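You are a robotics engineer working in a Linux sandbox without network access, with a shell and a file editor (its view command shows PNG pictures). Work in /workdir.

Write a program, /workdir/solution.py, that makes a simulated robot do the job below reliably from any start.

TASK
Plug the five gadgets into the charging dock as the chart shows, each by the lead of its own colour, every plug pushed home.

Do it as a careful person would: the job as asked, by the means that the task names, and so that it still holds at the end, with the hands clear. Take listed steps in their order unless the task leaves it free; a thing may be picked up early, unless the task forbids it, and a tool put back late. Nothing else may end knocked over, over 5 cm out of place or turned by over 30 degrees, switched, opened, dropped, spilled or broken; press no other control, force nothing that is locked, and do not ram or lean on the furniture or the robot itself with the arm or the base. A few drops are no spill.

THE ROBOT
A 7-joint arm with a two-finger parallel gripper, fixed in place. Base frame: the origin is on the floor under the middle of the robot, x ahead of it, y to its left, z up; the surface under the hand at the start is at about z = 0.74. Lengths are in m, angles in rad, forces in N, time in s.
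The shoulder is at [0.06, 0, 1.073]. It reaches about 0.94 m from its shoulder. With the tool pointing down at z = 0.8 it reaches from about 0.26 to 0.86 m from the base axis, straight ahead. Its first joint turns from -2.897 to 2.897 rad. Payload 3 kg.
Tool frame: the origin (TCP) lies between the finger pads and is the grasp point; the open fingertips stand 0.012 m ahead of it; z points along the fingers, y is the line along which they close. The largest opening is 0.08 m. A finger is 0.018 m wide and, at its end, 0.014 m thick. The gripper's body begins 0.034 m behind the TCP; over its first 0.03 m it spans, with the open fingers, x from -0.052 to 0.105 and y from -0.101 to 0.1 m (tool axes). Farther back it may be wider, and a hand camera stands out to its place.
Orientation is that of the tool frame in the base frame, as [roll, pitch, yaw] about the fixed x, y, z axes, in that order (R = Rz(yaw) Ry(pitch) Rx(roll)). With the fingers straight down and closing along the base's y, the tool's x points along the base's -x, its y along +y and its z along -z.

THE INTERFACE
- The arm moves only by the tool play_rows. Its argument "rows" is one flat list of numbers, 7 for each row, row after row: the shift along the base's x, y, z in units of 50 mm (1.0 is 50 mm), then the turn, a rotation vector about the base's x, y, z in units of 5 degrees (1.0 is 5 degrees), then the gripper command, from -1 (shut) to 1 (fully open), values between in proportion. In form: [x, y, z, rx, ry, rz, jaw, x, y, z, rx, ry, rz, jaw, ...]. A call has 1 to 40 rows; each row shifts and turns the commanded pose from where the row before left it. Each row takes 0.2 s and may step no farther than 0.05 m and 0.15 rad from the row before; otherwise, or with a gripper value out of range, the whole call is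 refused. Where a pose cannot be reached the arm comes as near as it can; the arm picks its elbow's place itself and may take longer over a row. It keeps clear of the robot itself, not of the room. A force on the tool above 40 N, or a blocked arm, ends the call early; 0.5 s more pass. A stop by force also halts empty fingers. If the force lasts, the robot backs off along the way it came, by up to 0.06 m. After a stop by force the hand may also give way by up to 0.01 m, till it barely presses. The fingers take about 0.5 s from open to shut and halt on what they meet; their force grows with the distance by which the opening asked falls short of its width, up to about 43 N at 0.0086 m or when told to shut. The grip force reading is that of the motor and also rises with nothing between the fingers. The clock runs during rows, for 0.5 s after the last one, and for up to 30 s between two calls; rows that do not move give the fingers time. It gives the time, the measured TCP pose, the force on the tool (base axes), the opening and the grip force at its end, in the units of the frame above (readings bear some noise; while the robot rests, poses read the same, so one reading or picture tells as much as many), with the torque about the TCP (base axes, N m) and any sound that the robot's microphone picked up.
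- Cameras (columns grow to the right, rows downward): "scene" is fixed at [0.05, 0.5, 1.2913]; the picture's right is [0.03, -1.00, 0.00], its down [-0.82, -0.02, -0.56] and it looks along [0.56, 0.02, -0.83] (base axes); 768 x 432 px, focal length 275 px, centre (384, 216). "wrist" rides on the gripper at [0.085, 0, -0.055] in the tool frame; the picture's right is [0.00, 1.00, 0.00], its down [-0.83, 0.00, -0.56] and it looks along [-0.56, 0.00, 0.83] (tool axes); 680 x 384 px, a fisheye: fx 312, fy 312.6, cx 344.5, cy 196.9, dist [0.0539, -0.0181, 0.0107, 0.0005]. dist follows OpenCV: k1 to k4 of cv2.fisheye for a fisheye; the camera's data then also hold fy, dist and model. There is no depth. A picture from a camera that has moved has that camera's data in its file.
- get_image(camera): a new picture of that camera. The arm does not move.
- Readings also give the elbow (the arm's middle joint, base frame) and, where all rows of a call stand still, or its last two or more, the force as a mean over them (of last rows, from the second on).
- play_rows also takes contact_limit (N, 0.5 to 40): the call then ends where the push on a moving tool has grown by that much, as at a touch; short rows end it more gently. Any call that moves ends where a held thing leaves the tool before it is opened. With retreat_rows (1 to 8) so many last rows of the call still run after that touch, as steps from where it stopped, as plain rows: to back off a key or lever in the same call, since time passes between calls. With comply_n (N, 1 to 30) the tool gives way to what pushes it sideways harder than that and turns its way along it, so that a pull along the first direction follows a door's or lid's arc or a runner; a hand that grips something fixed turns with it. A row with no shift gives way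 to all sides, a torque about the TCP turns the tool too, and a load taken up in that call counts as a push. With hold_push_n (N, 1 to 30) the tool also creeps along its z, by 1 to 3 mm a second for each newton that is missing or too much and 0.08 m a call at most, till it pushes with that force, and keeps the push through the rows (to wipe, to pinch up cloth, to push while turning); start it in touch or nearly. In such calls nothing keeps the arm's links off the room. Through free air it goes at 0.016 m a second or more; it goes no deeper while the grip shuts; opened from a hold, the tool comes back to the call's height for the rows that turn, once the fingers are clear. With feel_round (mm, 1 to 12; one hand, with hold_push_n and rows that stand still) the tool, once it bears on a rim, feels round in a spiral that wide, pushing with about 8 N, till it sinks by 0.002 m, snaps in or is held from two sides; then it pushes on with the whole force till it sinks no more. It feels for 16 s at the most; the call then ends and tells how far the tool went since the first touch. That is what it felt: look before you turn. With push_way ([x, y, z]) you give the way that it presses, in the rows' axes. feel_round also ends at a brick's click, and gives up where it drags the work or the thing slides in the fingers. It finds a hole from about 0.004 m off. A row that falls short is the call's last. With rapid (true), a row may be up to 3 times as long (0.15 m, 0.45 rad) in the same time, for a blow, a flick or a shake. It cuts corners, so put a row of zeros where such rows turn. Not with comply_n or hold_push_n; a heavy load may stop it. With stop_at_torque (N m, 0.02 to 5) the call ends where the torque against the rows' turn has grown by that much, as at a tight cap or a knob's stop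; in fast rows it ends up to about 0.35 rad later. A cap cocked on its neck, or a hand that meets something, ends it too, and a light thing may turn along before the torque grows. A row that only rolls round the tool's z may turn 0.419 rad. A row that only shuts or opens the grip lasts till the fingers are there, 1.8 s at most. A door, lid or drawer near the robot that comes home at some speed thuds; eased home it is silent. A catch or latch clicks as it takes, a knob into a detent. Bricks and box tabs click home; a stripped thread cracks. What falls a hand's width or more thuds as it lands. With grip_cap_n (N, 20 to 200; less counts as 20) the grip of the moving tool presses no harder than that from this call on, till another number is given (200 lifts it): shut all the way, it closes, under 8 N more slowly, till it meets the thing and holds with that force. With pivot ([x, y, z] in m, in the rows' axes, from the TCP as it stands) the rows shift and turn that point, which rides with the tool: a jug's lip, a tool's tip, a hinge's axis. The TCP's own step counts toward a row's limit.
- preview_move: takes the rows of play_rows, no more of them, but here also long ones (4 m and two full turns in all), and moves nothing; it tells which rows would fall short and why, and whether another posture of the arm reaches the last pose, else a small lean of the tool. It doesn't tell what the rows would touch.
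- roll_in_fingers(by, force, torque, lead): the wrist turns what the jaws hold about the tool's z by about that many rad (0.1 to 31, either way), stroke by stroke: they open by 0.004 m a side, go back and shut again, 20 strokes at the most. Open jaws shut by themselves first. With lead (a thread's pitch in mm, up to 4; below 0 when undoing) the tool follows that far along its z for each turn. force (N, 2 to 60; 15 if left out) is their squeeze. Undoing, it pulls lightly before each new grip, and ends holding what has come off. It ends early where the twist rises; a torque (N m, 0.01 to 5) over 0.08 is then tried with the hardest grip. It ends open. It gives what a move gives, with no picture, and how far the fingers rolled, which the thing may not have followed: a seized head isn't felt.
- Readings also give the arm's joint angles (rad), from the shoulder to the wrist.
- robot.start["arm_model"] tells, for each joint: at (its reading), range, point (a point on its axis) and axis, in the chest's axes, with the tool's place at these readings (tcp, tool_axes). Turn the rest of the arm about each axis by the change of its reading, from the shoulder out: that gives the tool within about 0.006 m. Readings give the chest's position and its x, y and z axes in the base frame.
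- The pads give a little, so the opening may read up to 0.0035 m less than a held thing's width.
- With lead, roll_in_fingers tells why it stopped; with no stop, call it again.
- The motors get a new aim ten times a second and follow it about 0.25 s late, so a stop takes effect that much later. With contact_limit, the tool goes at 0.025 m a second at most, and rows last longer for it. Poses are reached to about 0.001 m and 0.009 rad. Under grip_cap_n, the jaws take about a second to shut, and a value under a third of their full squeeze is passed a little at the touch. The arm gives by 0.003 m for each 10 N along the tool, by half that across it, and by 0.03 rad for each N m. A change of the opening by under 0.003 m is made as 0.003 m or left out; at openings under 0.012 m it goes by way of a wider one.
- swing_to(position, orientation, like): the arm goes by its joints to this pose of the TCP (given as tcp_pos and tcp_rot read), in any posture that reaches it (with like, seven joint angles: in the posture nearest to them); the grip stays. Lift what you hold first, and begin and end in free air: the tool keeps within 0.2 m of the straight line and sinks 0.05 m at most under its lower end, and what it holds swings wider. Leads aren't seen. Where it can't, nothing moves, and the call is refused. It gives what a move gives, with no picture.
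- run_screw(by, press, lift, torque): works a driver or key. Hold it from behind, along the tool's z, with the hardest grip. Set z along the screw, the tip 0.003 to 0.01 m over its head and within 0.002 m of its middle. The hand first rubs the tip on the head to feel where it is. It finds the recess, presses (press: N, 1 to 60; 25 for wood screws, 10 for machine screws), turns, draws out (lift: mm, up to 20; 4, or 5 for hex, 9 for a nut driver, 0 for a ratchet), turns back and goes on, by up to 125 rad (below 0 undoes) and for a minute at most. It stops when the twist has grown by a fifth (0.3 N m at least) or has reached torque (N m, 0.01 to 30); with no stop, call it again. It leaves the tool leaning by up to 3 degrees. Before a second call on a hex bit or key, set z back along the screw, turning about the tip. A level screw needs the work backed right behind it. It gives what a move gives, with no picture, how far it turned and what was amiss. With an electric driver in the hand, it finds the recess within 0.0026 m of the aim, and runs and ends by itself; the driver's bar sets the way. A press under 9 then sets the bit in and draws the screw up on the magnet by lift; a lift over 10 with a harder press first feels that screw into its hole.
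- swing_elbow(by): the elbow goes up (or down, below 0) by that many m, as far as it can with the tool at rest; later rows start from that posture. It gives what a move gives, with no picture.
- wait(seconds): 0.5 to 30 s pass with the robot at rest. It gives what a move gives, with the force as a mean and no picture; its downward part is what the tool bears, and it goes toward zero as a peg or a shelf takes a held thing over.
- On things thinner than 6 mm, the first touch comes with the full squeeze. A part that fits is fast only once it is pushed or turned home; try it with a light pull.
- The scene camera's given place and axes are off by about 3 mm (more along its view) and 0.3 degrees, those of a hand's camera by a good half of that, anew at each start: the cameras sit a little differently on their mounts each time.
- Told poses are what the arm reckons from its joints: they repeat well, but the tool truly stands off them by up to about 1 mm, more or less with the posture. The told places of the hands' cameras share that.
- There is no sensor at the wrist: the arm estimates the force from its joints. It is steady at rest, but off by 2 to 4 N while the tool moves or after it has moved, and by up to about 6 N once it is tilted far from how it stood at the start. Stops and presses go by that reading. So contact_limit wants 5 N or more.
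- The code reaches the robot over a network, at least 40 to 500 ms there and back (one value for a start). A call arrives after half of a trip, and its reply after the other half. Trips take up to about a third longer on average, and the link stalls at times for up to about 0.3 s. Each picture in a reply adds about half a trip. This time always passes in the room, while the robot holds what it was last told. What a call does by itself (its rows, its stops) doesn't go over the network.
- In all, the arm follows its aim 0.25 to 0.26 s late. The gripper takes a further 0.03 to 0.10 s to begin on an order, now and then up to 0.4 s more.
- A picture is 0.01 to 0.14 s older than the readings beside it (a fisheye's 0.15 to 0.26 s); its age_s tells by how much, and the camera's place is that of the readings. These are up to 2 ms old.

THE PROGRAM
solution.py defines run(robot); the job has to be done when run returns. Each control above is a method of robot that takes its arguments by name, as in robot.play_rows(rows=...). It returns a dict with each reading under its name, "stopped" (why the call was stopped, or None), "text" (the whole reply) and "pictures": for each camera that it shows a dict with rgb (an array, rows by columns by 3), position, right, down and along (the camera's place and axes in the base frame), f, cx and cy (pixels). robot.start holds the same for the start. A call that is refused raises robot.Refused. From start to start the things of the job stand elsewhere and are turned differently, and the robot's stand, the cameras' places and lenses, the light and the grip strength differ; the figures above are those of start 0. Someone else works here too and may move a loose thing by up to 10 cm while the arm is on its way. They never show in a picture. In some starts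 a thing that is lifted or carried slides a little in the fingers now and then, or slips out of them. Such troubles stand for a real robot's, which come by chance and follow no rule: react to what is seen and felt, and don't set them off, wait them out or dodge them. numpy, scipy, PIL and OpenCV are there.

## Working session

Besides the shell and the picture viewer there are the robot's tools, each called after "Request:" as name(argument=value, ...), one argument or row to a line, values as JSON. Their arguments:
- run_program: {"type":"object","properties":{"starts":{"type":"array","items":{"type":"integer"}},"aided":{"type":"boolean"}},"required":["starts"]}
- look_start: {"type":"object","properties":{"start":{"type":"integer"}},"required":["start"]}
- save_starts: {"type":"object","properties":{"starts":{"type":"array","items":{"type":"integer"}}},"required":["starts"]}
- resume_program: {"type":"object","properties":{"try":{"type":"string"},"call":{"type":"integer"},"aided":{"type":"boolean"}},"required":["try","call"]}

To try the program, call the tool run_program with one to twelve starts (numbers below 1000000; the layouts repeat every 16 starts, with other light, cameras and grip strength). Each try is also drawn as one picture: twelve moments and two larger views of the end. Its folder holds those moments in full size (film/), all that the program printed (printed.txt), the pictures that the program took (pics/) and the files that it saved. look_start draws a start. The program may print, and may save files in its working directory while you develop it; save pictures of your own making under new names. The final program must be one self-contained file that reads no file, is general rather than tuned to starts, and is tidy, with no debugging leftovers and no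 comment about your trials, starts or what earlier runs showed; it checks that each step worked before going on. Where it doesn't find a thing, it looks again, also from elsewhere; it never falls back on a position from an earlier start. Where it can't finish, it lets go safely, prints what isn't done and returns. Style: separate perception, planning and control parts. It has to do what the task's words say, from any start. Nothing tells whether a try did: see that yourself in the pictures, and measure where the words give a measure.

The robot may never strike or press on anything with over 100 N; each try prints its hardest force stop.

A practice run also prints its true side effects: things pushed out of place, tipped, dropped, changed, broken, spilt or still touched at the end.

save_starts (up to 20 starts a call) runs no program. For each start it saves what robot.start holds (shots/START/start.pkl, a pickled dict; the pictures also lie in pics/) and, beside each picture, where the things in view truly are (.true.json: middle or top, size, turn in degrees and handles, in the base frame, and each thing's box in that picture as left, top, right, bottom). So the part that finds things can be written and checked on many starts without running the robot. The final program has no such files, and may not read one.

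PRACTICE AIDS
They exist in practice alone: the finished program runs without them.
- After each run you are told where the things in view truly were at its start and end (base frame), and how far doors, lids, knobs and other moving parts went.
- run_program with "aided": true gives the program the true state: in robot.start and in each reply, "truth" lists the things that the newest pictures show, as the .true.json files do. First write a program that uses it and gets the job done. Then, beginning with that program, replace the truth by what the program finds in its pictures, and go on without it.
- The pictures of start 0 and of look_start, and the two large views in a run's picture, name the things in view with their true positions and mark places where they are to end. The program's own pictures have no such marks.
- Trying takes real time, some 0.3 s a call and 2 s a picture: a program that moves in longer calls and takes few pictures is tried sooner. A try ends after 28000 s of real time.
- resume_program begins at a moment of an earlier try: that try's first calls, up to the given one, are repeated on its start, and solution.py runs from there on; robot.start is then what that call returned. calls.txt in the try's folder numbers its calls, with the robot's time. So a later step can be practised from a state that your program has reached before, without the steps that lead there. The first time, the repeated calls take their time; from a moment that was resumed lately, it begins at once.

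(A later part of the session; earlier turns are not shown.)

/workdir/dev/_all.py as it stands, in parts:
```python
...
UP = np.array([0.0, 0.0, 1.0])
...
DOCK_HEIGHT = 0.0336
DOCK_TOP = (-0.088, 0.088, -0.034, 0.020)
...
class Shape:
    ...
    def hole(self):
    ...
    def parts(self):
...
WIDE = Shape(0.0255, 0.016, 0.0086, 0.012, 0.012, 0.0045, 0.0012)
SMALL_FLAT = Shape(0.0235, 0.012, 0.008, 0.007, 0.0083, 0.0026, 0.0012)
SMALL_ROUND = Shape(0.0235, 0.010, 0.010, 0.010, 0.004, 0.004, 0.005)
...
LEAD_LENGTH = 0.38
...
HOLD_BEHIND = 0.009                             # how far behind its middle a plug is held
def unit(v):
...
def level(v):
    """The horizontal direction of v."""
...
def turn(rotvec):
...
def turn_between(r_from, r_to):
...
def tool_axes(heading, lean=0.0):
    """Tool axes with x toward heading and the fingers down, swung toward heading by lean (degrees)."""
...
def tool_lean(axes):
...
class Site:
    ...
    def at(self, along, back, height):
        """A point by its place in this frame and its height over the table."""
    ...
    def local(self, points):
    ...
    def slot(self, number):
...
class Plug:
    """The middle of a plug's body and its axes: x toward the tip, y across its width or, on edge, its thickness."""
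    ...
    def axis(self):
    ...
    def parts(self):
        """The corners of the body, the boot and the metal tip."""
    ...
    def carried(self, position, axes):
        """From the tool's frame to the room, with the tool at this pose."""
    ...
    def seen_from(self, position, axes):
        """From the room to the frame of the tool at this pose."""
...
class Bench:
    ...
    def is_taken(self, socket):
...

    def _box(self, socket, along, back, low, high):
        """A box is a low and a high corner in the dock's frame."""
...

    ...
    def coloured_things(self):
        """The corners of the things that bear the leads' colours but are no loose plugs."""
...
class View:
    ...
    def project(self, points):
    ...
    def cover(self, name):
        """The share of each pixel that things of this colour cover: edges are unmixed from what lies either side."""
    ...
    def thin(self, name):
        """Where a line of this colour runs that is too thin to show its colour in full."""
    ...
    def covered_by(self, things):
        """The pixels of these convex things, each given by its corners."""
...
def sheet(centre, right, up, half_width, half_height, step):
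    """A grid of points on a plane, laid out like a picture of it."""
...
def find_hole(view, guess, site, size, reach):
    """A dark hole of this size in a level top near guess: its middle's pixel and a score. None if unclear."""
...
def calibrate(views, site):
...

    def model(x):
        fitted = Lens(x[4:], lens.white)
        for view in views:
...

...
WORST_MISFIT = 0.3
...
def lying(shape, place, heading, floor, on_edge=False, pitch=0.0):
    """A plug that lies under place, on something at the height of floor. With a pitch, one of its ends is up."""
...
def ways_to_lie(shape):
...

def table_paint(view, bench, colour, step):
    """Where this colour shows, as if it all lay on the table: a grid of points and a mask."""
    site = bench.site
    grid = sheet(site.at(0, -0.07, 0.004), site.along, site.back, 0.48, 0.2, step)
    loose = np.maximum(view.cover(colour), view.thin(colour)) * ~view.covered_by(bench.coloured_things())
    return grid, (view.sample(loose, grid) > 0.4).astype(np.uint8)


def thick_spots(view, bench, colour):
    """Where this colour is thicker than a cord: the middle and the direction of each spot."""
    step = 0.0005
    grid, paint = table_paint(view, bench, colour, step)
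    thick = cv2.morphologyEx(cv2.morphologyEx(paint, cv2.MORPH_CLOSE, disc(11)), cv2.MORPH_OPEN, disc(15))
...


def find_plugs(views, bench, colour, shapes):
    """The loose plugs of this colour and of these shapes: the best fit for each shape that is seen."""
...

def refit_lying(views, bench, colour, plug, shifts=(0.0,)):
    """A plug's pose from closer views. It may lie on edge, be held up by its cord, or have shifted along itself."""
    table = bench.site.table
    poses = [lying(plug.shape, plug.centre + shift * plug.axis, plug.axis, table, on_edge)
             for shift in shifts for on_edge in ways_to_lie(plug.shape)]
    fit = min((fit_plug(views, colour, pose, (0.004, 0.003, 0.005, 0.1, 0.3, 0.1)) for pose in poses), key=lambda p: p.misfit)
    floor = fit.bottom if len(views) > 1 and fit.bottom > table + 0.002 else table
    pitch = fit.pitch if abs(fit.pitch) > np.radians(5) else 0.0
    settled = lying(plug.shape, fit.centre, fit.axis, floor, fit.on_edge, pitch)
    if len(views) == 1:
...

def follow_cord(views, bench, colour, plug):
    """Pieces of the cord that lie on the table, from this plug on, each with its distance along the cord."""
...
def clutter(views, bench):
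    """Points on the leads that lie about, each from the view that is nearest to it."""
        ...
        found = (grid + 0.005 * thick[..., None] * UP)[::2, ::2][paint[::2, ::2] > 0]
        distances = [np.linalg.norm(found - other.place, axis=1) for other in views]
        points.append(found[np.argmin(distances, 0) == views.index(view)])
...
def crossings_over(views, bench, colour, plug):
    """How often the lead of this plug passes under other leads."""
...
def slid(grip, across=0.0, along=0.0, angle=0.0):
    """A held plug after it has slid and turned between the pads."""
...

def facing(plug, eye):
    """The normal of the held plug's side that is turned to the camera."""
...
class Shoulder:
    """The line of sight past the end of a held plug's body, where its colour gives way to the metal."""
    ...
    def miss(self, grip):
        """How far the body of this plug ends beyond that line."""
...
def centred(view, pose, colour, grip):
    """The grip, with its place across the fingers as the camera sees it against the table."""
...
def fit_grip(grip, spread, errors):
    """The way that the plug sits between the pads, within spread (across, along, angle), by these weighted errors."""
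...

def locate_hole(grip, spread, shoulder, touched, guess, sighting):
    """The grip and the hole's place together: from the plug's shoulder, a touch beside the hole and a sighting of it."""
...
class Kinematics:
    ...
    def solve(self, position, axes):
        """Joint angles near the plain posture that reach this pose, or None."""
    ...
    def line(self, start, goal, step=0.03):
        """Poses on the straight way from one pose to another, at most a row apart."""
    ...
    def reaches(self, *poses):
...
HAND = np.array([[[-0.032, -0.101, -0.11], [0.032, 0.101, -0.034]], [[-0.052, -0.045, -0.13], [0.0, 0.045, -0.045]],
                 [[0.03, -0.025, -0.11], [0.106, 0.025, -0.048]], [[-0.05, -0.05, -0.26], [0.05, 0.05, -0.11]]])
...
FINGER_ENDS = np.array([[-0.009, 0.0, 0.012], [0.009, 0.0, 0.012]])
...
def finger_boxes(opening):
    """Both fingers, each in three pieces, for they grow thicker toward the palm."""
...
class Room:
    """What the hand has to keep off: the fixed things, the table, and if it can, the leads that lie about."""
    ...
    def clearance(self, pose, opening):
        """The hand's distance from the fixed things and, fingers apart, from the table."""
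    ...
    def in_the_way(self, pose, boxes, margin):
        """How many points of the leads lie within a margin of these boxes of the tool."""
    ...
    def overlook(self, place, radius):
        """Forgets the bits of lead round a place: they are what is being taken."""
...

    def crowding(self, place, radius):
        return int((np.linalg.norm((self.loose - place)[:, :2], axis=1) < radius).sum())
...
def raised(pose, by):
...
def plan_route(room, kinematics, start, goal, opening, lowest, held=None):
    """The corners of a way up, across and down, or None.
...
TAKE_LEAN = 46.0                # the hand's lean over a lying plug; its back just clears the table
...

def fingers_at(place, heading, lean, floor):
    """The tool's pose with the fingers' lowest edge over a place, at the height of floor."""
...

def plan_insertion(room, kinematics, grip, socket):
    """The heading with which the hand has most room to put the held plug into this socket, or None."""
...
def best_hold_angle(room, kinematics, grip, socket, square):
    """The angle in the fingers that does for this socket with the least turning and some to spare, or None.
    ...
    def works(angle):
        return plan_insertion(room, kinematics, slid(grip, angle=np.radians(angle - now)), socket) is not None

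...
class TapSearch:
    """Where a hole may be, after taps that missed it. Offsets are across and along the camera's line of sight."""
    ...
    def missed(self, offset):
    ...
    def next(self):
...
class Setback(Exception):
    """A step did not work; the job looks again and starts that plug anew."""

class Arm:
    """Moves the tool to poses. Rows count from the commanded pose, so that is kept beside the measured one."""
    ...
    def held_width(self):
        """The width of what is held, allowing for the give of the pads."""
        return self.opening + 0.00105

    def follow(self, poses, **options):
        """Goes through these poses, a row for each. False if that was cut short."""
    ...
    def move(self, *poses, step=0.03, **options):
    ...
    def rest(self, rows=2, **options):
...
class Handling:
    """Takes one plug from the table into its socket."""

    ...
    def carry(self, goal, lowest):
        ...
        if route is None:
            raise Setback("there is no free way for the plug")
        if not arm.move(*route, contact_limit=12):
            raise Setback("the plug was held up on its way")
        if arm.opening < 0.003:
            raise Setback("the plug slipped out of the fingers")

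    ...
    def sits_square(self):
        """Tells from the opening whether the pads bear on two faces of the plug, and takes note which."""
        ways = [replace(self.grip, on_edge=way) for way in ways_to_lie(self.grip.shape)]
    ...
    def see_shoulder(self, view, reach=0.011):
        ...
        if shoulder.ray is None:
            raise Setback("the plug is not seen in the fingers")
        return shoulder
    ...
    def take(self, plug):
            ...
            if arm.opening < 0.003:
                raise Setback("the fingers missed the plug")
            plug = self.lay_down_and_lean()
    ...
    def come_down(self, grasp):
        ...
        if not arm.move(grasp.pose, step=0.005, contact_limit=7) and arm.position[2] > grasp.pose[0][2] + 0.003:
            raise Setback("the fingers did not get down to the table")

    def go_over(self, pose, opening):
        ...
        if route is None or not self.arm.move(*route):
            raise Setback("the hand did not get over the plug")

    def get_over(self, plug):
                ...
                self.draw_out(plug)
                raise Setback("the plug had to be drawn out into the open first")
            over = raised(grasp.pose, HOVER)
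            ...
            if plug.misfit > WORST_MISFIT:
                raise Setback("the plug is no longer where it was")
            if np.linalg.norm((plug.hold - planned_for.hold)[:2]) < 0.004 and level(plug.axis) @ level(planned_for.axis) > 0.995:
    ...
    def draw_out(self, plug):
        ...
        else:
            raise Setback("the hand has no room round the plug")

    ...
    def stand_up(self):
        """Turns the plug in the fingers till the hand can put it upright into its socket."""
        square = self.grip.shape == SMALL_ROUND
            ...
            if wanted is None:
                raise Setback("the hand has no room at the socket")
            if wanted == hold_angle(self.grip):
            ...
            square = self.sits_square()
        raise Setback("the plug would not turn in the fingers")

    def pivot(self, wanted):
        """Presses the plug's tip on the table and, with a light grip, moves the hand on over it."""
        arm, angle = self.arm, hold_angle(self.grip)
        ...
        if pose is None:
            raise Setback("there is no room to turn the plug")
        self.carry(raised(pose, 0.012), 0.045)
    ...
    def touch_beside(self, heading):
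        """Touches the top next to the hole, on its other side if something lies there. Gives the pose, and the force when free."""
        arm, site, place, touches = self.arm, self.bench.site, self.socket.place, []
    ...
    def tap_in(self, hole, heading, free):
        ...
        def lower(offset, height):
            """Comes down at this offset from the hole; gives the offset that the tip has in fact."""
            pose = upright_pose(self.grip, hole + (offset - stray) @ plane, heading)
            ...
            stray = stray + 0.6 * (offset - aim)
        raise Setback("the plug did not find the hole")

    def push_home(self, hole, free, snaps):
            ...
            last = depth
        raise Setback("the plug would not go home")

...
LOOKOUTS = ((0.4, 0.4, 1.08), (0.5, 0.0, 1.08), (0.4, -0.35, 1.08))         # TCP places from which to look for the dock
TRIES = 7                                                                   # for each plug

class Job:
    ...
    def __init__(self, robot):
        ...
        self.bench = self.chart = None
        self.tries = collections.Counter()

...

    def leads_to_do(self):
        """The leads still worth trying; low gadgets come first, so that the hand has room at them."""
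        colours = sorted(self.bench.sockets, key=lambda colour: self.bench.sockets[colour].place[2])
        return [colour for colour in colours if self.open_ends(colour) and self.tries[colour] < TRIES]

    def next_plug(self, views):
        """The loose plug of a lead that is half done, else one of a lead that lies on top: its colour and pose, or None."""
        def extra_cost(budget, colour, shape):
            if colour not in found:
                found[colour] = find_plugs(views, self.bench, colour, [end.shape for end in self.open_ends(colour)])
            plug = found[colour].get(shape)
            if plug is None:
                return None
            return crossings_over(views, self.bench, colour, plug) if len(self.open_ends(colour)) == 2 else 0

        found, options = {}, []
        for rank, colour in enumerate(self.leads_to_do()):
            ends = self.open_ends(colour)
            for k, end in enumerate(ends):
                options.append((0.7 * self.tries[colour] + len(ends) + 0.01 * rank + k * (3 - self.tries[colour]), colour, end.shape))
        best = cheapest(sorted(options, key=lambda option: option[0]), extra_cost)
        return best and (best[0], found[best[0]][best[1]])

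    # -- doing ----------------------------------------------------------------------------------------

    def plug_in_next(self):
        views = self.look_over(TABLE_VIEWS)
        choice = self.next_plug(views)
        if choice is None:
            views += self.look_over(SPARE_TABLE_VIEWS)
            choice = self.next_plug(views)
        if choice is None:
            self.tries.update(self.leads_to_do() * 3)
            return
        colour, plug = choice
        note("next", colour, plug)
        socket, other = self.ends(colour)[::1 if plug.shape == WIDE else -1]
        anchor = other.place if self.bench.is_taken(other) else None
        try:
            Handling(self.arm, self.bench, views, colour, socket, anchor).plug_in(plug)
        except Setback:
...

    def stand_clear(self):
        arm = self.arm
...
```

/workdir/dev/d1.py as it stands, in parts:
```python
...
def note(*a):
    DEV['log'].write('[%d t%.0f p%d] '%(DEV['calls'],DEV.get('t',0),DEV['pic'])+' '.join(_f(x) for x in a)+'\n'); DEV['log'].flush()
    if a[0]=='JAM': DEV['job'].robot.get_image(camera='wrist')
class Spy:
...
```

View /workdir/dev/a.png

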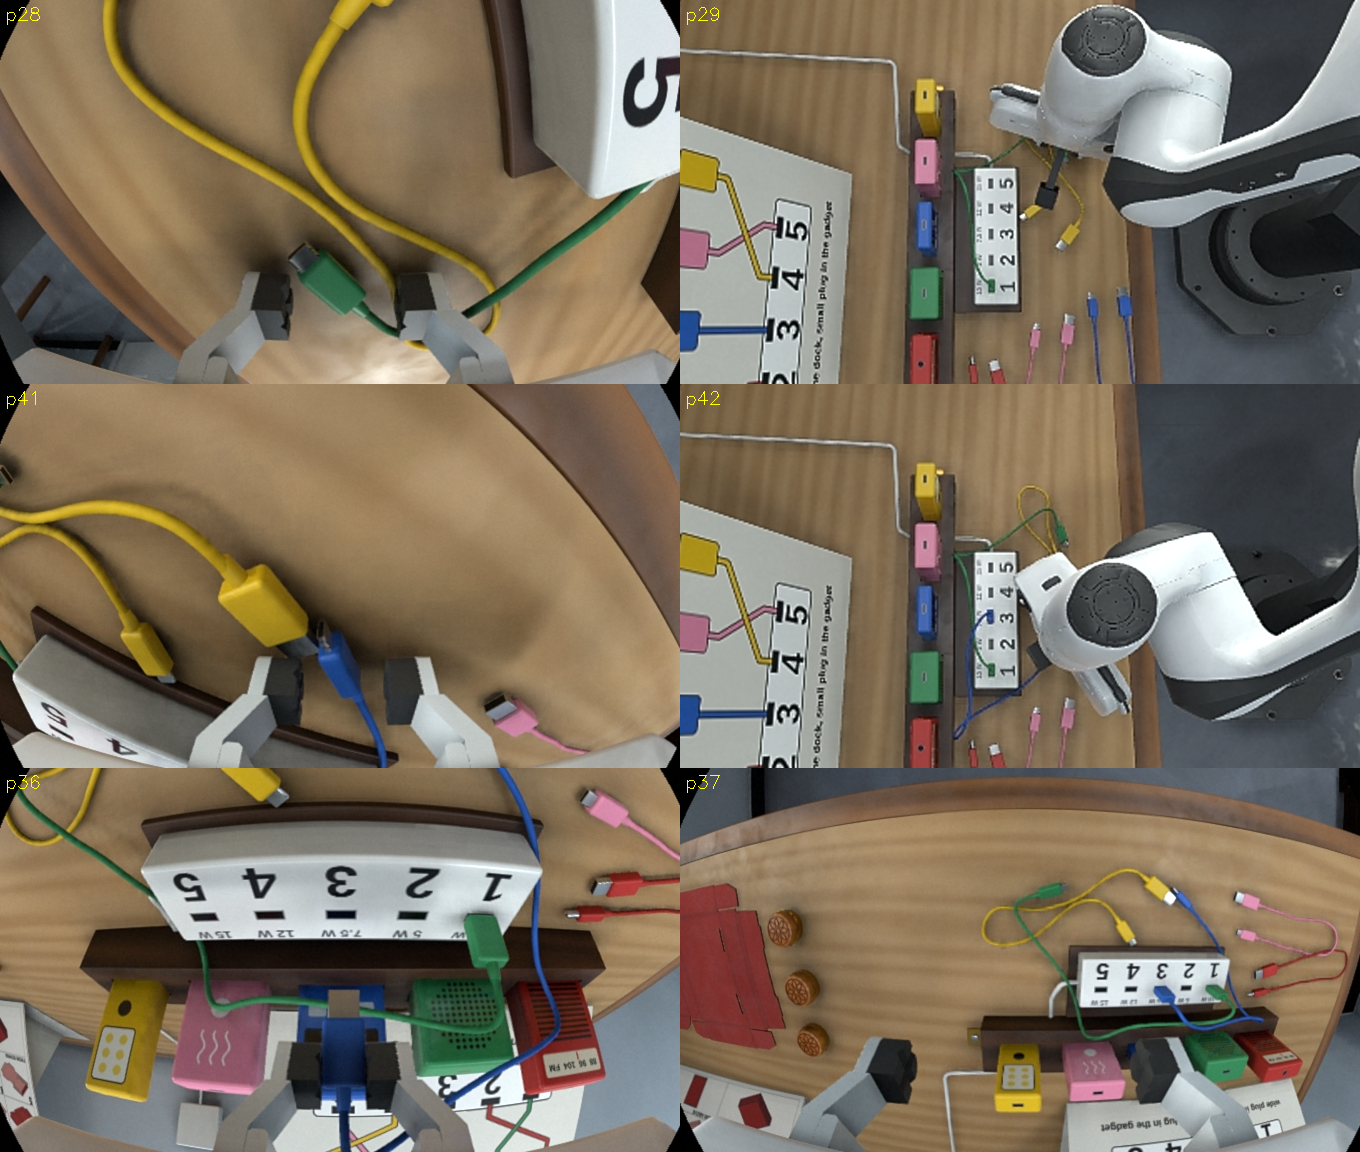

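```bash
cd /workdir/dev; ./lg 040_start19 | grep -B14 "nothing was touched" | cut -c1-170; ./lg 040_start23 | grep -B12 -A1 "home 18" | cut -c1-170
```

```text
[512 t800 p102]    truth hold~ [0.  0.2 0.3] site [ -80.9 -150.6    7.1] tilt 86 yaw -145.00 lean 14.90 foot [0.74, 0.755]
[512 t800 p102] next yellow W [-18.3 -78.5   4.3] hd-163 p-0 m0.07
[518 t822 p104] over W [-17.4 -76.7   4.3] hd-162 p0 m0.07 False 19.85 25.3mm
[521 t828 p104] shut W a=70.2 yaw=-0.0 hold[-9.3  0.   7.4] tip[22.4 -0.  18.9] m0.00 15.0mm 38.70
[528 t849 p105] cage W [  20.  -150.     4.3] hd-105 p0 m0.00 W [  23.  -150.7   10.2] hd-92 p-19 m0.02
[531 t856 p105] shut W a=25.2 yaw=-0.3 hold[-5.2  0.   8.4] tip[ 9.2 -0.1 38.9] m0.00 15.1mm 39.00
[533 t857 p106]    truth hold~ [ 0.1  1.8 16.6] site [  22.3 -149.2   11.1] tilt 73 yaw -57.00 lean 45.89 foot [0.739, 0.762]
[533 t857 p106] along 0.3mm
[533 t857 p106] grip W a=25.2 yaw=-0.3 hold[-5.3  0.7  8.1] tip[ 9.1  0.5 38.7] m0.00
[535 t863 p106] touch -1.4mm
[548 t877 p107]    truth hold~ [-1.9  1.1 16.6] site [  38.6 -154.1   34.1] tilt 52 yaw -59.00 lean 31.91 foot [0.757, 0.792]
[548 t877 p107] pivoted W a=-9.5 yaw=-0.3 hold[-2.2  0.  11.3] tip[-7.8 -0.2 44.6] m0.00 15.1mm [-0.8 -2.5 -2.1 -4. ]
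[551 t886 p108]    truth hold~ [-2.6  0.2 15.6] site [ 33.5  -0.7 104.1] tilt 30 yaw 45.00 lean 9.63 foot [0.822, 0.866]
[551 t886 p108] hover 0.0mm 0.95 [ 1.3  0.9 -0.6  1.4  0.5  1.2 -0.2]
[553 t890 p108] SETBACK nothing was touched
--
[744 t1217 p140] touch -3.2mm
[757 t1232 p141]    truth hold~ [ 8.  -0.5  8.2] site [ -89.4 -164.8   18.1] tilt 90 yaw -5.00 lean 23.66 foot [0.754, 0.763]
[757 t1232 p141] pivoted s a=46.3 yaw=-0.1 hold[-2.7  0.3  5.6] tip[17.4  0.3 24.7] m0.00 12.6mm [-0.3 -0.3 -2.7  3.8]
[759 t1238 p141] touch -1.7mm
[771 t1252 p142]    truth hold~ [ 7.9 -1.1  8.7] site [-108.5 -164.1   18.1] tilt 96 yaw -69.00 lean 24.01 foot [0.752, 0.765]
[771 t1252 p142] pivoted s a=43.1 yaw=-0.1 hold[-2.1  0.2  4.2] tip[16.9  0.2 24.5] m0.00 12.2mm [-0.3 -0.5 -2.1  2.9]
[773 t1258 p142] touch -3.3mm
[790 t1276 p143]    truth hold~ [10.7 -0.9  6.3] site [-126.9 -164.1   31.1] tilt 149 yaw -75.00 lean 23.89 foot [0.753, 0.79]
[790 t1276 p143] pivoted s a=-7.4 yaw=-0.1 hold[-3.   0.5 -2.1] tip[-6.6  0.4 25.4] m0.00 12.4mm [-0.3 -1.5 -2.3 -4.4]
[792 t1281 p143] touch -5.8mm
[807 t1299 p144]    truth hold~ [10.4 -1.7  9.7] site [-141.7 -146.4   19.1] tilt 119 yaw -76.00 lean 28.02 foot [0.746, 0.772]
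[807 t1299 p144] pivoted s a=-1.6 yaw=-0.1 hold[ 6.8 -0.2  2. ] tip[ 6.  -0.2 29.7] m0.00 11.2mm [ -3.9 -17.8 -11.   -0.7]
[810 t1315 p145]    truth hold~ [10.  -0.6 10. ] site [ -0.5  74.3 167.1] tilt 92 yaw -136.00 lean 1.32 foot [0.903, 0.912]
[810 t1315 p145] hover -0.6mm 0.77 [ 1.   1.  -0.   0.8  0.   1.3  0.1]
[812 t1318 p145] SETBACK nothing was touched
[1071 t1715 p195] shut r a=38.4 yaw=0.4 hold[-5.9 -0.1  8.6] tip[13.2  0.1 32.7] m0.00 8.6mm 29.90
[1073 t1716 p196]    truth hold~ [-3.  -1.1 18.4] site [-174.  -117.6    5.1] tilt 90 yaw -88.00 lean 45.89 foot [0.74, 0.751]
[1073 t1716 p196] along 0.0mm
[1073 t1716 p196] grip r a=38.4 yaw=0.4 hold[-5.9  0.3  8.6] tip[13.2  0.5 32.7] m0.00
[1076 t1729 p197]    truth hold~ [-1.9 -0.8 19. ] site [-154.2   81.8  173.1] tilt 6 yaw 41.00 lean -38.50 foot [0.892, 0.935]
[1076 t1729 p197] hover 0.1mm 0.86 [ 1.1  0.6 -0.2  1.9 -0.7  0.1  0.9]
[1078 t1732 p197] touch -0.3mm -1.40
[1078 t1732 p197] grip r a=38.4 yaw=0.4 hold[-5.9  0.3  8.5] tip[13.2  0.5 32.6] m0.00 hole [ 0.   0.2 -0.2]
[1082 t1737 p197] tap [-0. -0.] [ 0.2 -1.2] -0.1mm 2.60
[1085 t1741 p197] tap [-0.   0.4] [-0.2  0.2] 2.8mm 5.30
[1089 t1746 p197] JAM 4.6mm 24.30 [0.5 0.2]
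[1090 t1746 p198]    truth hold~ [-2.1 -1.  17. ] site [-154.9   82.6  130.1] tilt 12 yaw 43.00 lean -39.31 foot [0.849, 0.891]
[1102 t1761 p198] home 18.7mm 30.30 False
[1113 t1775 p200] next yellow sE [431.  -65.    6.6] hd154 p0 m0.10
```

```bash
cd /workdir/dev; cat st2.py; for r in 17 18 19 23; do python3 st2.py 040_start$r; done 2>&1 | cut -c1-170 | head -50
```

```text
import re,sys,glob,numpy as np
np.set_printoptions(precision=1,suppress=True,linewidth=200)
rows={}
for f in sorted(glob.glob('/workdir/runs/%s*/log.txt'%sys.argv[1])):
    tr=None;n=0
    for l in open(f):
        if 'next' in l: n=0
        if m:=re.search(r'truth hold~ \[(.*?)\].*tilt (\d+) yaw \S+ lean (\S+)',l):
            tr=(np.array([float(x) for x in m[1].split()]),int(m[2]),float(m[3]) if 'mm' not in m[3] else 0)
        if m:=re.search(r'\] (grip|pivoted) (\w+) a=(\S+) .*hold\[(.*?)\] tip\[(.*?)\]',l):
            kind=m[1] if 'hole' not in l else 'final'; n+=kind=='pivoted'
            if n>1 or not tr: continue
            a=float(m[3]); hold,tip=(np.array([float(x) for x in m[k].split()]) for k in (4,5))
            ta=tr[1]-tr[2] if kind!='final' else min((tr[1]-tr[2],-tr[1]-tr[2]),key=lambda t:abs(t-a-3))
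            if abs(ta-a)>12: continue
            ax=np.array([np.sin(np.radians(ta)),0,np.cos(np.radians(ta))]); half={'W':23,'s':19.5,'r':21}[m[2][0]]; L=np.linalg.norm(tip-hold)
            tt=tr[0]+half*ax; d=tt-tip; nrm=np.array([ax[2],0,-ax[0]]); dh=tt-L*ax-hold
            rows.setdefault((m[2][0],kind),[]).append([ta-a,d@nrm,d@ax,d[1],dh@nrm])
for k in sorted(rows): r=np.array(rows[k]); print(k,len(r),'dangle,tip across,along,y,hold across: mean',r.mean(0),'sd',r.std(0))
('W', 'final') 4 dangle,tip across,along,y,hold across: mean [ 4.1  0.3 -0.1 -0.3 -2.1] sd [0.8 0.4 0.3 1.1 0.2]
('W', 'grip') 4 dangle,tip across,along,y,hold across: mean [-0.   0.7  0.7 -0.   0.7] sd [0.  0.  0.6 0.5 0. ]
('W', 'pivoted') 4 dangle,tip across,along,y,hold across: mean [ 3.6  0.8  0.3  0.4 -1.2] sd [1.  0.6 0.6 0.7 0.5]
('s', 'final') 2 dangle,tip across,along,y,hold across: mean [ 6.7  0.4  0.1 -0.1 -2.8] sd [0.5 0.7 0.4 0.6 0.5]
('s', 'grip') 6 dangle,tip across,along,y,hold across: mean [ 2.2  0.1  0.1  0.2 -1. ] sd [2.1 1.  0.4 0.5 1.2]
('s', 'pivoted') 4 dangle,tip across,along,y,hold across: mean [ 6.3  1.   0.3  0.2 -2.1] sd [0.7 1.  0.9 0.3 0.7]
('W', 'final') 5 dangle,tip across,along,y,hold across: mean [ 3.1  0.7 -0.3 -0.1 -1.1] sd [0.7 0.2 0.3 0.3 0.4]
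('W', 'grip') 5 dangle,tip across,along,y,hold across: mean [-0.2  0.5 -0.1 -0.2  0.6] sd [0.4 0.2 0.3 0.3 0.1]
('W', 'pivoted') 5 dangle,tip across,along,y,hold across: mean [ 2.4  0.9 -0.2  0.2 -0.5] sd [1.2 0.6 0.4 0.4 0.2]
('r', 'final') 1 dangle,tip across,along,y,hold across: mean [ 1.2 -3.8 -0.4  0.6 -4.4] sd [0. 0. 0. 0. 0.]
('r', 'grip') 1 dangle,tip across,along,y,hold across: mean [ 0.  -3.5 -0.2  0.8 -3.5] sd [0. 0. 0. 0. 0.]
('s', 'final') 4 dangle,tip across,along,y,hold across: mean [ 4.7  1.2  0.  -0.2 -1.1] sd [1.5 0.7 0.3 0.8 0.8]
('s', 'grip') 5 dangle,tip across,along,y,hold across: mean [ 0.4  0.   0.2 -0.  -0.2] sd [4.1 2.  0.6 0.4 0.5]
('s', 'pivoted') 4 dangle,tip across,along,y,hold across: mean [ 4.3  1.2  0.1 -0.1 -0.9] sd [0.8 0.5 0.6 0.1 0.6]
('W', 'final') 3 dangle,tip across,along,y,hold across: mean [ 2.5 -0.3 -0.6 -0.8 -1.8] sd [0.9 1.  0.3 0.5 0.4]
('W', 'grip') 4 dangle,tip across,along,y,hold across: mean [ 0.5  1.1 -0.5 -0.3  0.8] sd [0.8 0.5 0.3 1.2 0.1]
('W', 'pivoted') 3 dangle,tip across,along,y,hold across: mean [ 2.6  0.9 -0.  -1.  -0.7] sd [1.3 0.2 0.1 1.1 0.6]
('s', 'grip') 2 dangle,tip across,along,y,hold across: mean [ 3.6  1.  -0.2 -0.9 -0.7] sd [3.6 0.8 0.2 0.2 0.9]
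('s', 'pivoted') 3 dangle,tip across,along,y,hold across: mean [ 1.9  0.5 -0.2 -0.3 -0.5] sd [5.6 1.  0.7 1.7 1.7]
('W', 'final') 5 dangle,tip across,along,y,hold across: mean [ 2.   1.3 -0.5 -1.5  0.1] sd [1.  0.9 0.3 0.2 0.6]
('W', 'grip') 5 dangle,tip across,along,y,hold across: mean [ 0.   0.8 -0.6 -0.   0.8] sd [0.  0.1 0.7 0.2 0. ]
('W', 'pivoted') 5 dangle,tip across,along,y,hold across: mean [ 1.8  0.7 -0.  -0.  -0.3] sd [0.9 0.6 0.4 0.5 0.6]
('r', 'final') 1 dangle,tip across,along,y,hold across: mean [ 6.1 -1.2  0.7 -1.3 -4.5] sd [0. 0. 0. 0. 0.]
('r', 'grip') 1 dangle,tip across,along,y,hold across: mean [ 5.7 -1.7 -0.5 -1.6 -4.7] sd [0. 0. 0. 0. 0.]
('s', 'final') 1 dangle,tip across,along,y,hold across: mean [ 5.7 -0.3  0.3 -0.5 -3. ] sd [0. 0. 0. 0. 0.]
('s', 'grip') 3 dangle,tip across,along,y,hold across: mean [ 1.8  0.3 -0.1 -0.6 -0.6] sd [2.5 0.3 0.5 0.3 1. ]
('s', 'pivoted') 3 dangle,tip across,along,y,hold across: mean [ 3.   0.7 -0.3 -1.  -0.8] sd [2.6 0.9 0.5 0.2 0.7]
```

```bash
cd /workdir/dev; cat x3.py; cut -c1-420 ../runs/042_start18/log.txt | tail -22; cat ../runs/042_start18/printed.txt | head
```

```text
def experiment(job):
    arm=job.arm; views=job.look_over(TABLE_VIEWS); out=[]
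    for colour,shape in (('red',WIDE),('yellow',WIDE),('yellow',SMALL_FLAT)):
        plug=find_plugs(views,job.bench,colour,[e.shape for e in job.ends(colour)])[shape]
        h=Handling(arm,job.bench,views,colour,job.ends(colour)[0],None); DEV['h']=None
        low=lambda lean: fingers_at(plug.hold,plug.axis,lean,h.table+0.002)
        h.go_over(raised(low(46),0.02),0.05); p0=DEV['pic']+1
        over=raised(low(46),0.06)
        for s in (0,0.07,-0.07):
            arm.move((over[0]+s*over[1][:,1]+abs(s)*0.3*UP,over[1])); v=arm.look()
            if s==0: plug=refit_lying([v],job.bench,colour,plug)
        arm.move(over); arm.move(raised(low(0),0.04)); arm.look(); arm.set_jaws(0.03)
        for lean in (0,20):
            arm.move(low(lean),step=0.005,contact_limit=8); arm.look()
        arm.move(raised(low(46),0.012),step=0.005,contact_limit=8); arm.look()
        o=job.robot.get_image(camera='wrist'); t=[t for t in o['truth'] if t['name']==('wide ' if shape==WIDE else 'small ')+colour+' plug'][0]
        out.append((colour,shape==WIDE,p0,plug.centre,plug.axis,t)); note(t)
        arm.move(raised(arm.aim,0.08))
    pickle.dump(out,open('out.pkl','wb'))
[254 t485 p3] on 0 -0.002 [-0.9 -1.2 -2.3] [ 0.8  0.2 -2.7] 11.3mm -22.69
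[255 t502 p3] felt [ 3.   1.  -4.6] [-1.1  3.5  8. ] 11.3mm -23.49
[255 t502 p3] ['mean force: [1.01, -0.49, 7.73]', 'the tool went since the first touch: [0.0037, -0.0017, -0.0015]']
[257 t503 p4]    truth hold~ [-5.8  0.7 12.1] site [ 80.5  79.6 122.9] tilt 4 yaw -135.00 lean -23.49 foot [0.843, 0.882]
[260 t505 p5]    truth hold~ [-5.7  0.1 13.1] site [ 81.2  78.9 122.9] tilt 4 yaw -135.00 lean -22.92 foot [0.844, 0.883]
[262 t507 p5] on 0.0018 0 [ 3.8 -0.1 -2.9] [-0.8  0.2  1.7] 11.3mm -22.75
[263 t518 p5] STOP stopped in row 5: it sank and bears again, or is held from two sides; the commanded pose is now the  [0.5, -0.8, 0.6]
[263 t518 p5] felt [-3.1 -1.5 -4.6] [ 0.5 -0.8  0.6] 11.3mm -22.69
[263 t518 p5] ['mean force: [-0.82, 2.09, 7.79]', 'the tool went since the first touch: [-0.0057, 0.0039, -0.0014]']
[265 t519 p6]    truth hold~ [-5.8  0.2 12.2] site [ 74.1  77.5 122.9] tilt 2 yaw -134.00 lean -22.81 foot [0.844, 0.883]
[268 t521 p7]    truth hold~ [-6.3  1.  12.6] site [ 73.4  78.2 130.9] tilt 1 yaw -134.00 lean -22.69 foot [0.851, 0.89]
[270 t523 p7] Traceback (most recent call last):
  File "solution.py", line 1920, in run
    try: experiment(job)
         ~~~~~~~~~~^^^^^
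  File "solution.py", line 1913, in experiment
    arm.move(at(a,b,0.004),step=0.005); h.touch_down(0.01); rep('on %s %s'%(a,b))
                                        ~~~~~~~~~~~~^^^^^^
  File "solution.py", line 1353, in touch_down
    raise Setback("nothing was touched")
<run_path>.Setback: nothing was touched

CRASH
```

```bash
cd /workdir; cp -r src /workdir/dev/src_old1; cd dev; cat > m7.py <<'E'
from ed import *
# ---- perception
between('f_plugs.py','def table_paint','def thick_spots','''def table_paint(view, bench, colour, step):
    """Where this colour shows, as if it all lay on the table: a grid of points and a mask."""
    site = bench.site
    if ("table", step) not in view.maps:
        grid = sheet(site.at(-0.01, -0.07, 0.004), site.along, site.back, LEAD_LENGTH + 0.02, 0.2, step)
        view.maps["table", step] = grid, view.project(grid).astype(np.float32), ~view.covered_by(bench.coloured_things())
    grid, pixels, free = view.maps["table", step]
    loose = np.maximum(view.cover(colour), view.thin(colour)) * free
    return grid, (cv2.remap(loose, pixels, None, cv2.INTER_LINEAR) > 0.4).astype(np.uint8)


''')
sub('f_plugs.py','''    pitch = fit.pitch if abs(fit.pitch) > np.radians(5) else 0.0
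''','''    pitch = np.sign(fit.pitch) * max(abs(fit.pitch) - np.radians(5), 0.0)
''')
sub('f_plugs.py','''def refit_lying(views, bench, colour, plug, shifts=(0.0,)):
    """A plug's pose from closer views. It may lie on edge, be held up by its cord, or have shifted along itself."""
    table = bench.site.table
    poses = [lying(plug.shape, plug.centre + shift * plug.axis, plug.axis, table, on_edge)
             for shift in shifts for on_edge in ways_to_lie(plug.shape)]
''','''def refit_lying(views, bench, colour, plug):
    """A plug's pose from closer views. It may lie on edge, or be held up by its cord."""
    table = bench.site.table
    poses = [lying(plug.shape, plug.centre, plug.axis, table, on_edge) for on_edge in ways_to_lie(plug.shape)]
''')
sub('f_plugs.py','''        distances = [np.linalg.norm(found''','''        for middle, direction in thick_spots(view, bench, colour):      # a plug's metal tip has no colour
            found = np.vstack([found, sheet(middle + 0.003 * UP, direction, np.cross(UP, direction), 0.027, 0.003, 0.003).reshape(-1, 3)])
        distances = [np.linalg.norm(found''')
sub('g_grip.py','''def facing(''','''def pivoted(grip, degrees):
    """A held plug after its tip has been pushed round by this angle. It turns about its rear end."""
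    angle = np.radians(degrees)
    return slid(grip, across=0.0035 * np.sin(angle), along=-0.0035 * (1 - np.cos(angle)), angle=angle)


def facing(''')
sub('n_room.py','''    def crowding(''','''    def renew(self, place, radius, loose):
        """Replaces the bits of lead round a place by those of a closer look."""
        self.overlook(place, radius)
        self.loose = np.vstack([self.loose, loose[np.linalg.norm(loose - place, axis=1) < radius]])

    def crowding(''')
E
python3 m7.py
python3 - <<'E'
s=open('/workdir/src/o_plan.py').read()
tail=s[s.index('def plan_insertion'):]
tail=tail.replace("slid(grip, angle=np.radians(angle - now))","pivoted(grip, angle - now)")
head='''TAKE_LEAN = 46.0                # the hand's best lean over a lying plug; its back just clears the table
PROP_ANGLE = 9.0                # how far from upright a plug stands when it is set on its tip
PROP_FORCE = 14.0               # how hard it is pressed on the table then
STEEPEST_PROP = 50.0            # a plug at a greater angle in the fingers cannot be set on its tip
FEEL_ANGLES = (-8.0, 50.0)      # how far from upright it is when its place in the fingers is felt for
PLAY = 0.004                    # between each finger and the plug, as the hand comes down round it
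HOVER = 0.05                    # how far over a plug the hand stops to look
OVER_THE_CORDS = 0.19           # the height at which the hand passes over the leads that are plugged in
TETHER = 0.22                   # how far from its seated end a lead's other end is worked on


def hold_angle(grip):
    """How far a held plug points away from the fingers' direction, toward the camera, in degrees."""
    return np.degrees(np.arctan2(grip.axis[0], grip.axis[2]))


def fingers_at(place, heading, lean, floor):
    """The tool's pose with the fingers' lowest edge over a place, at the height of floor."""
    axes = tool_axes(heading, lean)
    lowest = FINGER_ENDS[0 if lean > 0 else 1] if abs(lean) > 5 else FINGER_ENDS.mean(0)
    return np.array([place[0], place[1], floor]) - axes @ lowest, axes


def fingers_round(plug, heading, lean, shift=0.0, lift=0.0):
    """The tool's pose with the fingers reaching to a lying plug's underside, at its hold or farther along."""
    place = plug.hold + shift * plug.axis
    return fingers_at(place, heading, lean, max(plug.bottom, place[2] - plug.height / 2) + 0.0003 + lift)


def upright_pose(grip, tip, heading, tilt=0.0):
    """The tool's pose that puts the held plug's tip at this place, tilted from upright toward heading."""
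    axes = tool_axes(heading, tilt - hold_angle(grip))
    return tip - axes @ grip.tip, axes


def cheapest(options, extra_cost):
    """The option with the least whole cost, or None. Each comes with a first cost; extra_cost may give None to rule it out."""
    best = (np.inf, None)
    for cost, *option in sorted(options, key=lambda option: option[0]):
        if cost >= best[0]:
            break
        extra = extra_cost(best[0] - cost, *option)
        if extra is not None and cost + extra < best[0]:
            best = (cost + extra, option)
    return best[1]


def varied(options, failures):
    """Options with their first costs shaken a little, so that a way that has failed is not taken over and over."""
    chance = np.random.default_rng(failures)
    return [(cost + chance.uniform(0, min(max(failures - 1, 0), 4)), *option) for cost, *option in options]


@dataclass
class Grasp:
    """A way to take a lying plug, or a piece of cord."""
    pose: tuple
    opening: float

    @classmethod
    def of(cls, plug, lean, twist=0, lift=0.0, shift=0.0):
        askew = np.radians(twist)
        opening = plug.shape.diagonal / abs(np.cos(askew)) + 0.018 * abs(np.tan(askew)) + 2 * PLAY
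        return cls(fingers_round(plug, turn(askew * UP) @ plug.axis, lean, shift, lift), opening)

    def trouble(self, room, kinematics, budget):
        """A cost for the leads that are in the hand's way. None if it is over the budget or the hand has no room."""
        under_fingers = room.in_the_way(self.pose, finger_boxes(self.opening + 0.002), 0.001)
        cost = min(30, under_fingers + room.in_the_way(self.pose, HAND, 0.001) / 4) / 2
        if cost < budget and min(room.clearance(raised(self.pose, h), self.opening) for h in (0, 0.02, 0.05)) > 0.003 \\
                and kinematics.reaches(self.pose, raised(self.pose, HOVER)):
            return cost
        return None


def plan_grasp(room, kinematics, plug, failures):
    """The best way to take a lying plug, or None.

    Best is one after which the plug can be turned in the fingers; the others only serve to lay it elsewhere."""
    options = [(0, TAKE_LEAN, 0, 0.0, 0.0)]
    for lean, twist in itertools.product((25, 12, 0), (0, 15, -15, 30, -30)):
        options.append((2.5 - lean / 25 + abs(twist) / 12, lean, twist, 0.0, abs(twist) * 1e-4))
    twists = (0, 20, -20, 40, -40, 180, 160, -160, 140, -140)
    for lean, twist, lift, shift in itertools.product((0, 20, -20), twists, (0.0, 0.003), (0.006, 0.012)):
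        askew = min(abs(twist), 180 - abs(twist))
        options.append((5 + abs(lean) / 20 + 600 * lift + 100 * shift + askew / 12 + (abs(twist) > 90), lean, twist, lift, shift))
    best = cheapest(varied(options, failures), lambda budget, *way: Grasp.of(plug, *way).trouble(room, kinematics, budget))
    return best and Grasp.of(plug, *best)


def plan_second_look(room, kinematics, plug, pose):
    """A pose near this one over a plug, with the hand leaning otherwise, so that the two views tell its height. Or None."""
    own = tool_lean(pose[1])
    for lean in sorted((0, 10, 20, 35, TAKE_LEAN), key=lambda lean: -abs(lean - own)):
        other = raised(fingers_round(plug, pose[1][:, 0], lean), HOVER)
        if abs(lean - own) > 19 and min(room.clearance(p, 0.05) for p in kinematics.line(pose, other)) > 0.004 and kinematics.reaches(other):
            return other
    return None


def plan_tow(room, kinematics, plug, cord, failures):
    """How to draw a plug into the open by its cord: the grasp on the cord and where to take it, or None."""
    site = room.site
    options = [(abs(distance - 0.06) / 0.03 + abs(lean) / 20 + abs(twist) / 180, piece, lean, twist, distance)
               for piece, distance in cord[1:] for lean in (0, 20) for twist in (0, 180)]
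    best = cheapest(varied(options, failures), lambda budget, *way: Grasp.of(*way[:3]).trouble(room, kinematics, budget))
    if best is None:
        return None
    grasp, distance, goals = Grasp.of(*best[:3]), best[3], []
    for along, back in itertools.product(np.arange(-0.26, 0.27, 0.02), (-0.15, -0.17, -0.19)):
        place = site.at(along, back, 0)
        to_plug = (plug.centre - place) * (1, 1, 0)
        towed = place + min(distance, np.linalg.norm(to_plug)) * unit(to_plug)
        pose = fingers_at(place, to_plug * np.sign(to_plug @ grasp.pose[1][:, 0]), 0, site.table + 0.014)
        goals.append((max(site.local(towed)[1], -0.11) / 0.01 + np.linalg.norm(to_plug) / 0.06, towed, pose))

    def extra_cost(budget, towed, pose):
        cost = room.crowding(towed, 0.03) / 40
        return cost if cost < budget and room.clearance(pose, 0.02) > 0.005 and kinematics.reaches(pose) else None

    goal = cheapest(goals, extra_cost)
    return goal and (grasp, goal[1])


def work_spots(room, near, heading, anchor):
    """Places and headings on the table's free front, each with a cost for its distance and its turn."""
    site, spots = room.site, []
    for along, back in itertools.product(np.arange(-0.24, 0.25, 0.02), (-0.09, -0.11, -0.13, -0.15, -0.17)):
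        place = site.at(along, back, 0)
        if anchor is None or np.linalg.norm((place - anchor)[:2]) < TETHER:
            for degrees in range(-105, 121, 15):
                turned = np.degrees(np.arccos(np.clip(site.heading(degrees) @ level(heading), -1, 1)))
                cost = np.linalg.norm((place - near)[:2]) / 0.04 + turned / 40 + abs(degrees) / 120
                spots.append((cost, place, site.heading(degrees)))
    return spots


def plan_prop(room, kinematics, grip, pose, anchor, turn_by):
    """Where to set a held plug on its tip, to turn it by so many degrees and to feel how it sits: place and heading, or None."""
    def extra_cost(budget, place, heading):
        poses = [upright_pose(pivoted(grip, turn_by), place, heading, tilt) for tilt in FEEL_ANGLES]
        if turn_by:
            first = upright_pose(grip, place, heading, prop_tilt(turn_by))
            poses += [first, (first[0] + 0.022 * heading, first[1])]
        cost = room.crowding(place, 0.016) / 2 + sum(room.in_the_way(p, HAND, 0.002) for p in poses) / 16
        if cost < budget and min(room.clearance(raised(p, -0.001), grip.across) for p in poses) > 0.001 \\
                and kinematics.reaches(*poses, raised(poses[0], 0.03)):
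            return cost
        return None

    return cheapest(work_spots(room, grip.carried(*pose).centre, pose[1][:, 0], anchor), extra_cost)


def prop_tilt(turn_by):
    """How far from upright a plug is set on its tip in order to be turned by so many degrees."""
    return np.clip(-turn_by / 2, -PROP_ANGLE, PROP_ANGLE)


def plan_wall_stroke(room, kinematics, grip, pose, turn_by):
    """Poses that keep a held plug's tip on the dock's front while it turns in the fingers by so many degrees, or None."""
    site, angle = room.site, hold_angle(grip)

    def stroke(along):
        poses = []
        for share, tilt in zip(np.linspace(0, 1, 9), np.linspace(max(75, angle - 4), 42, 9)):
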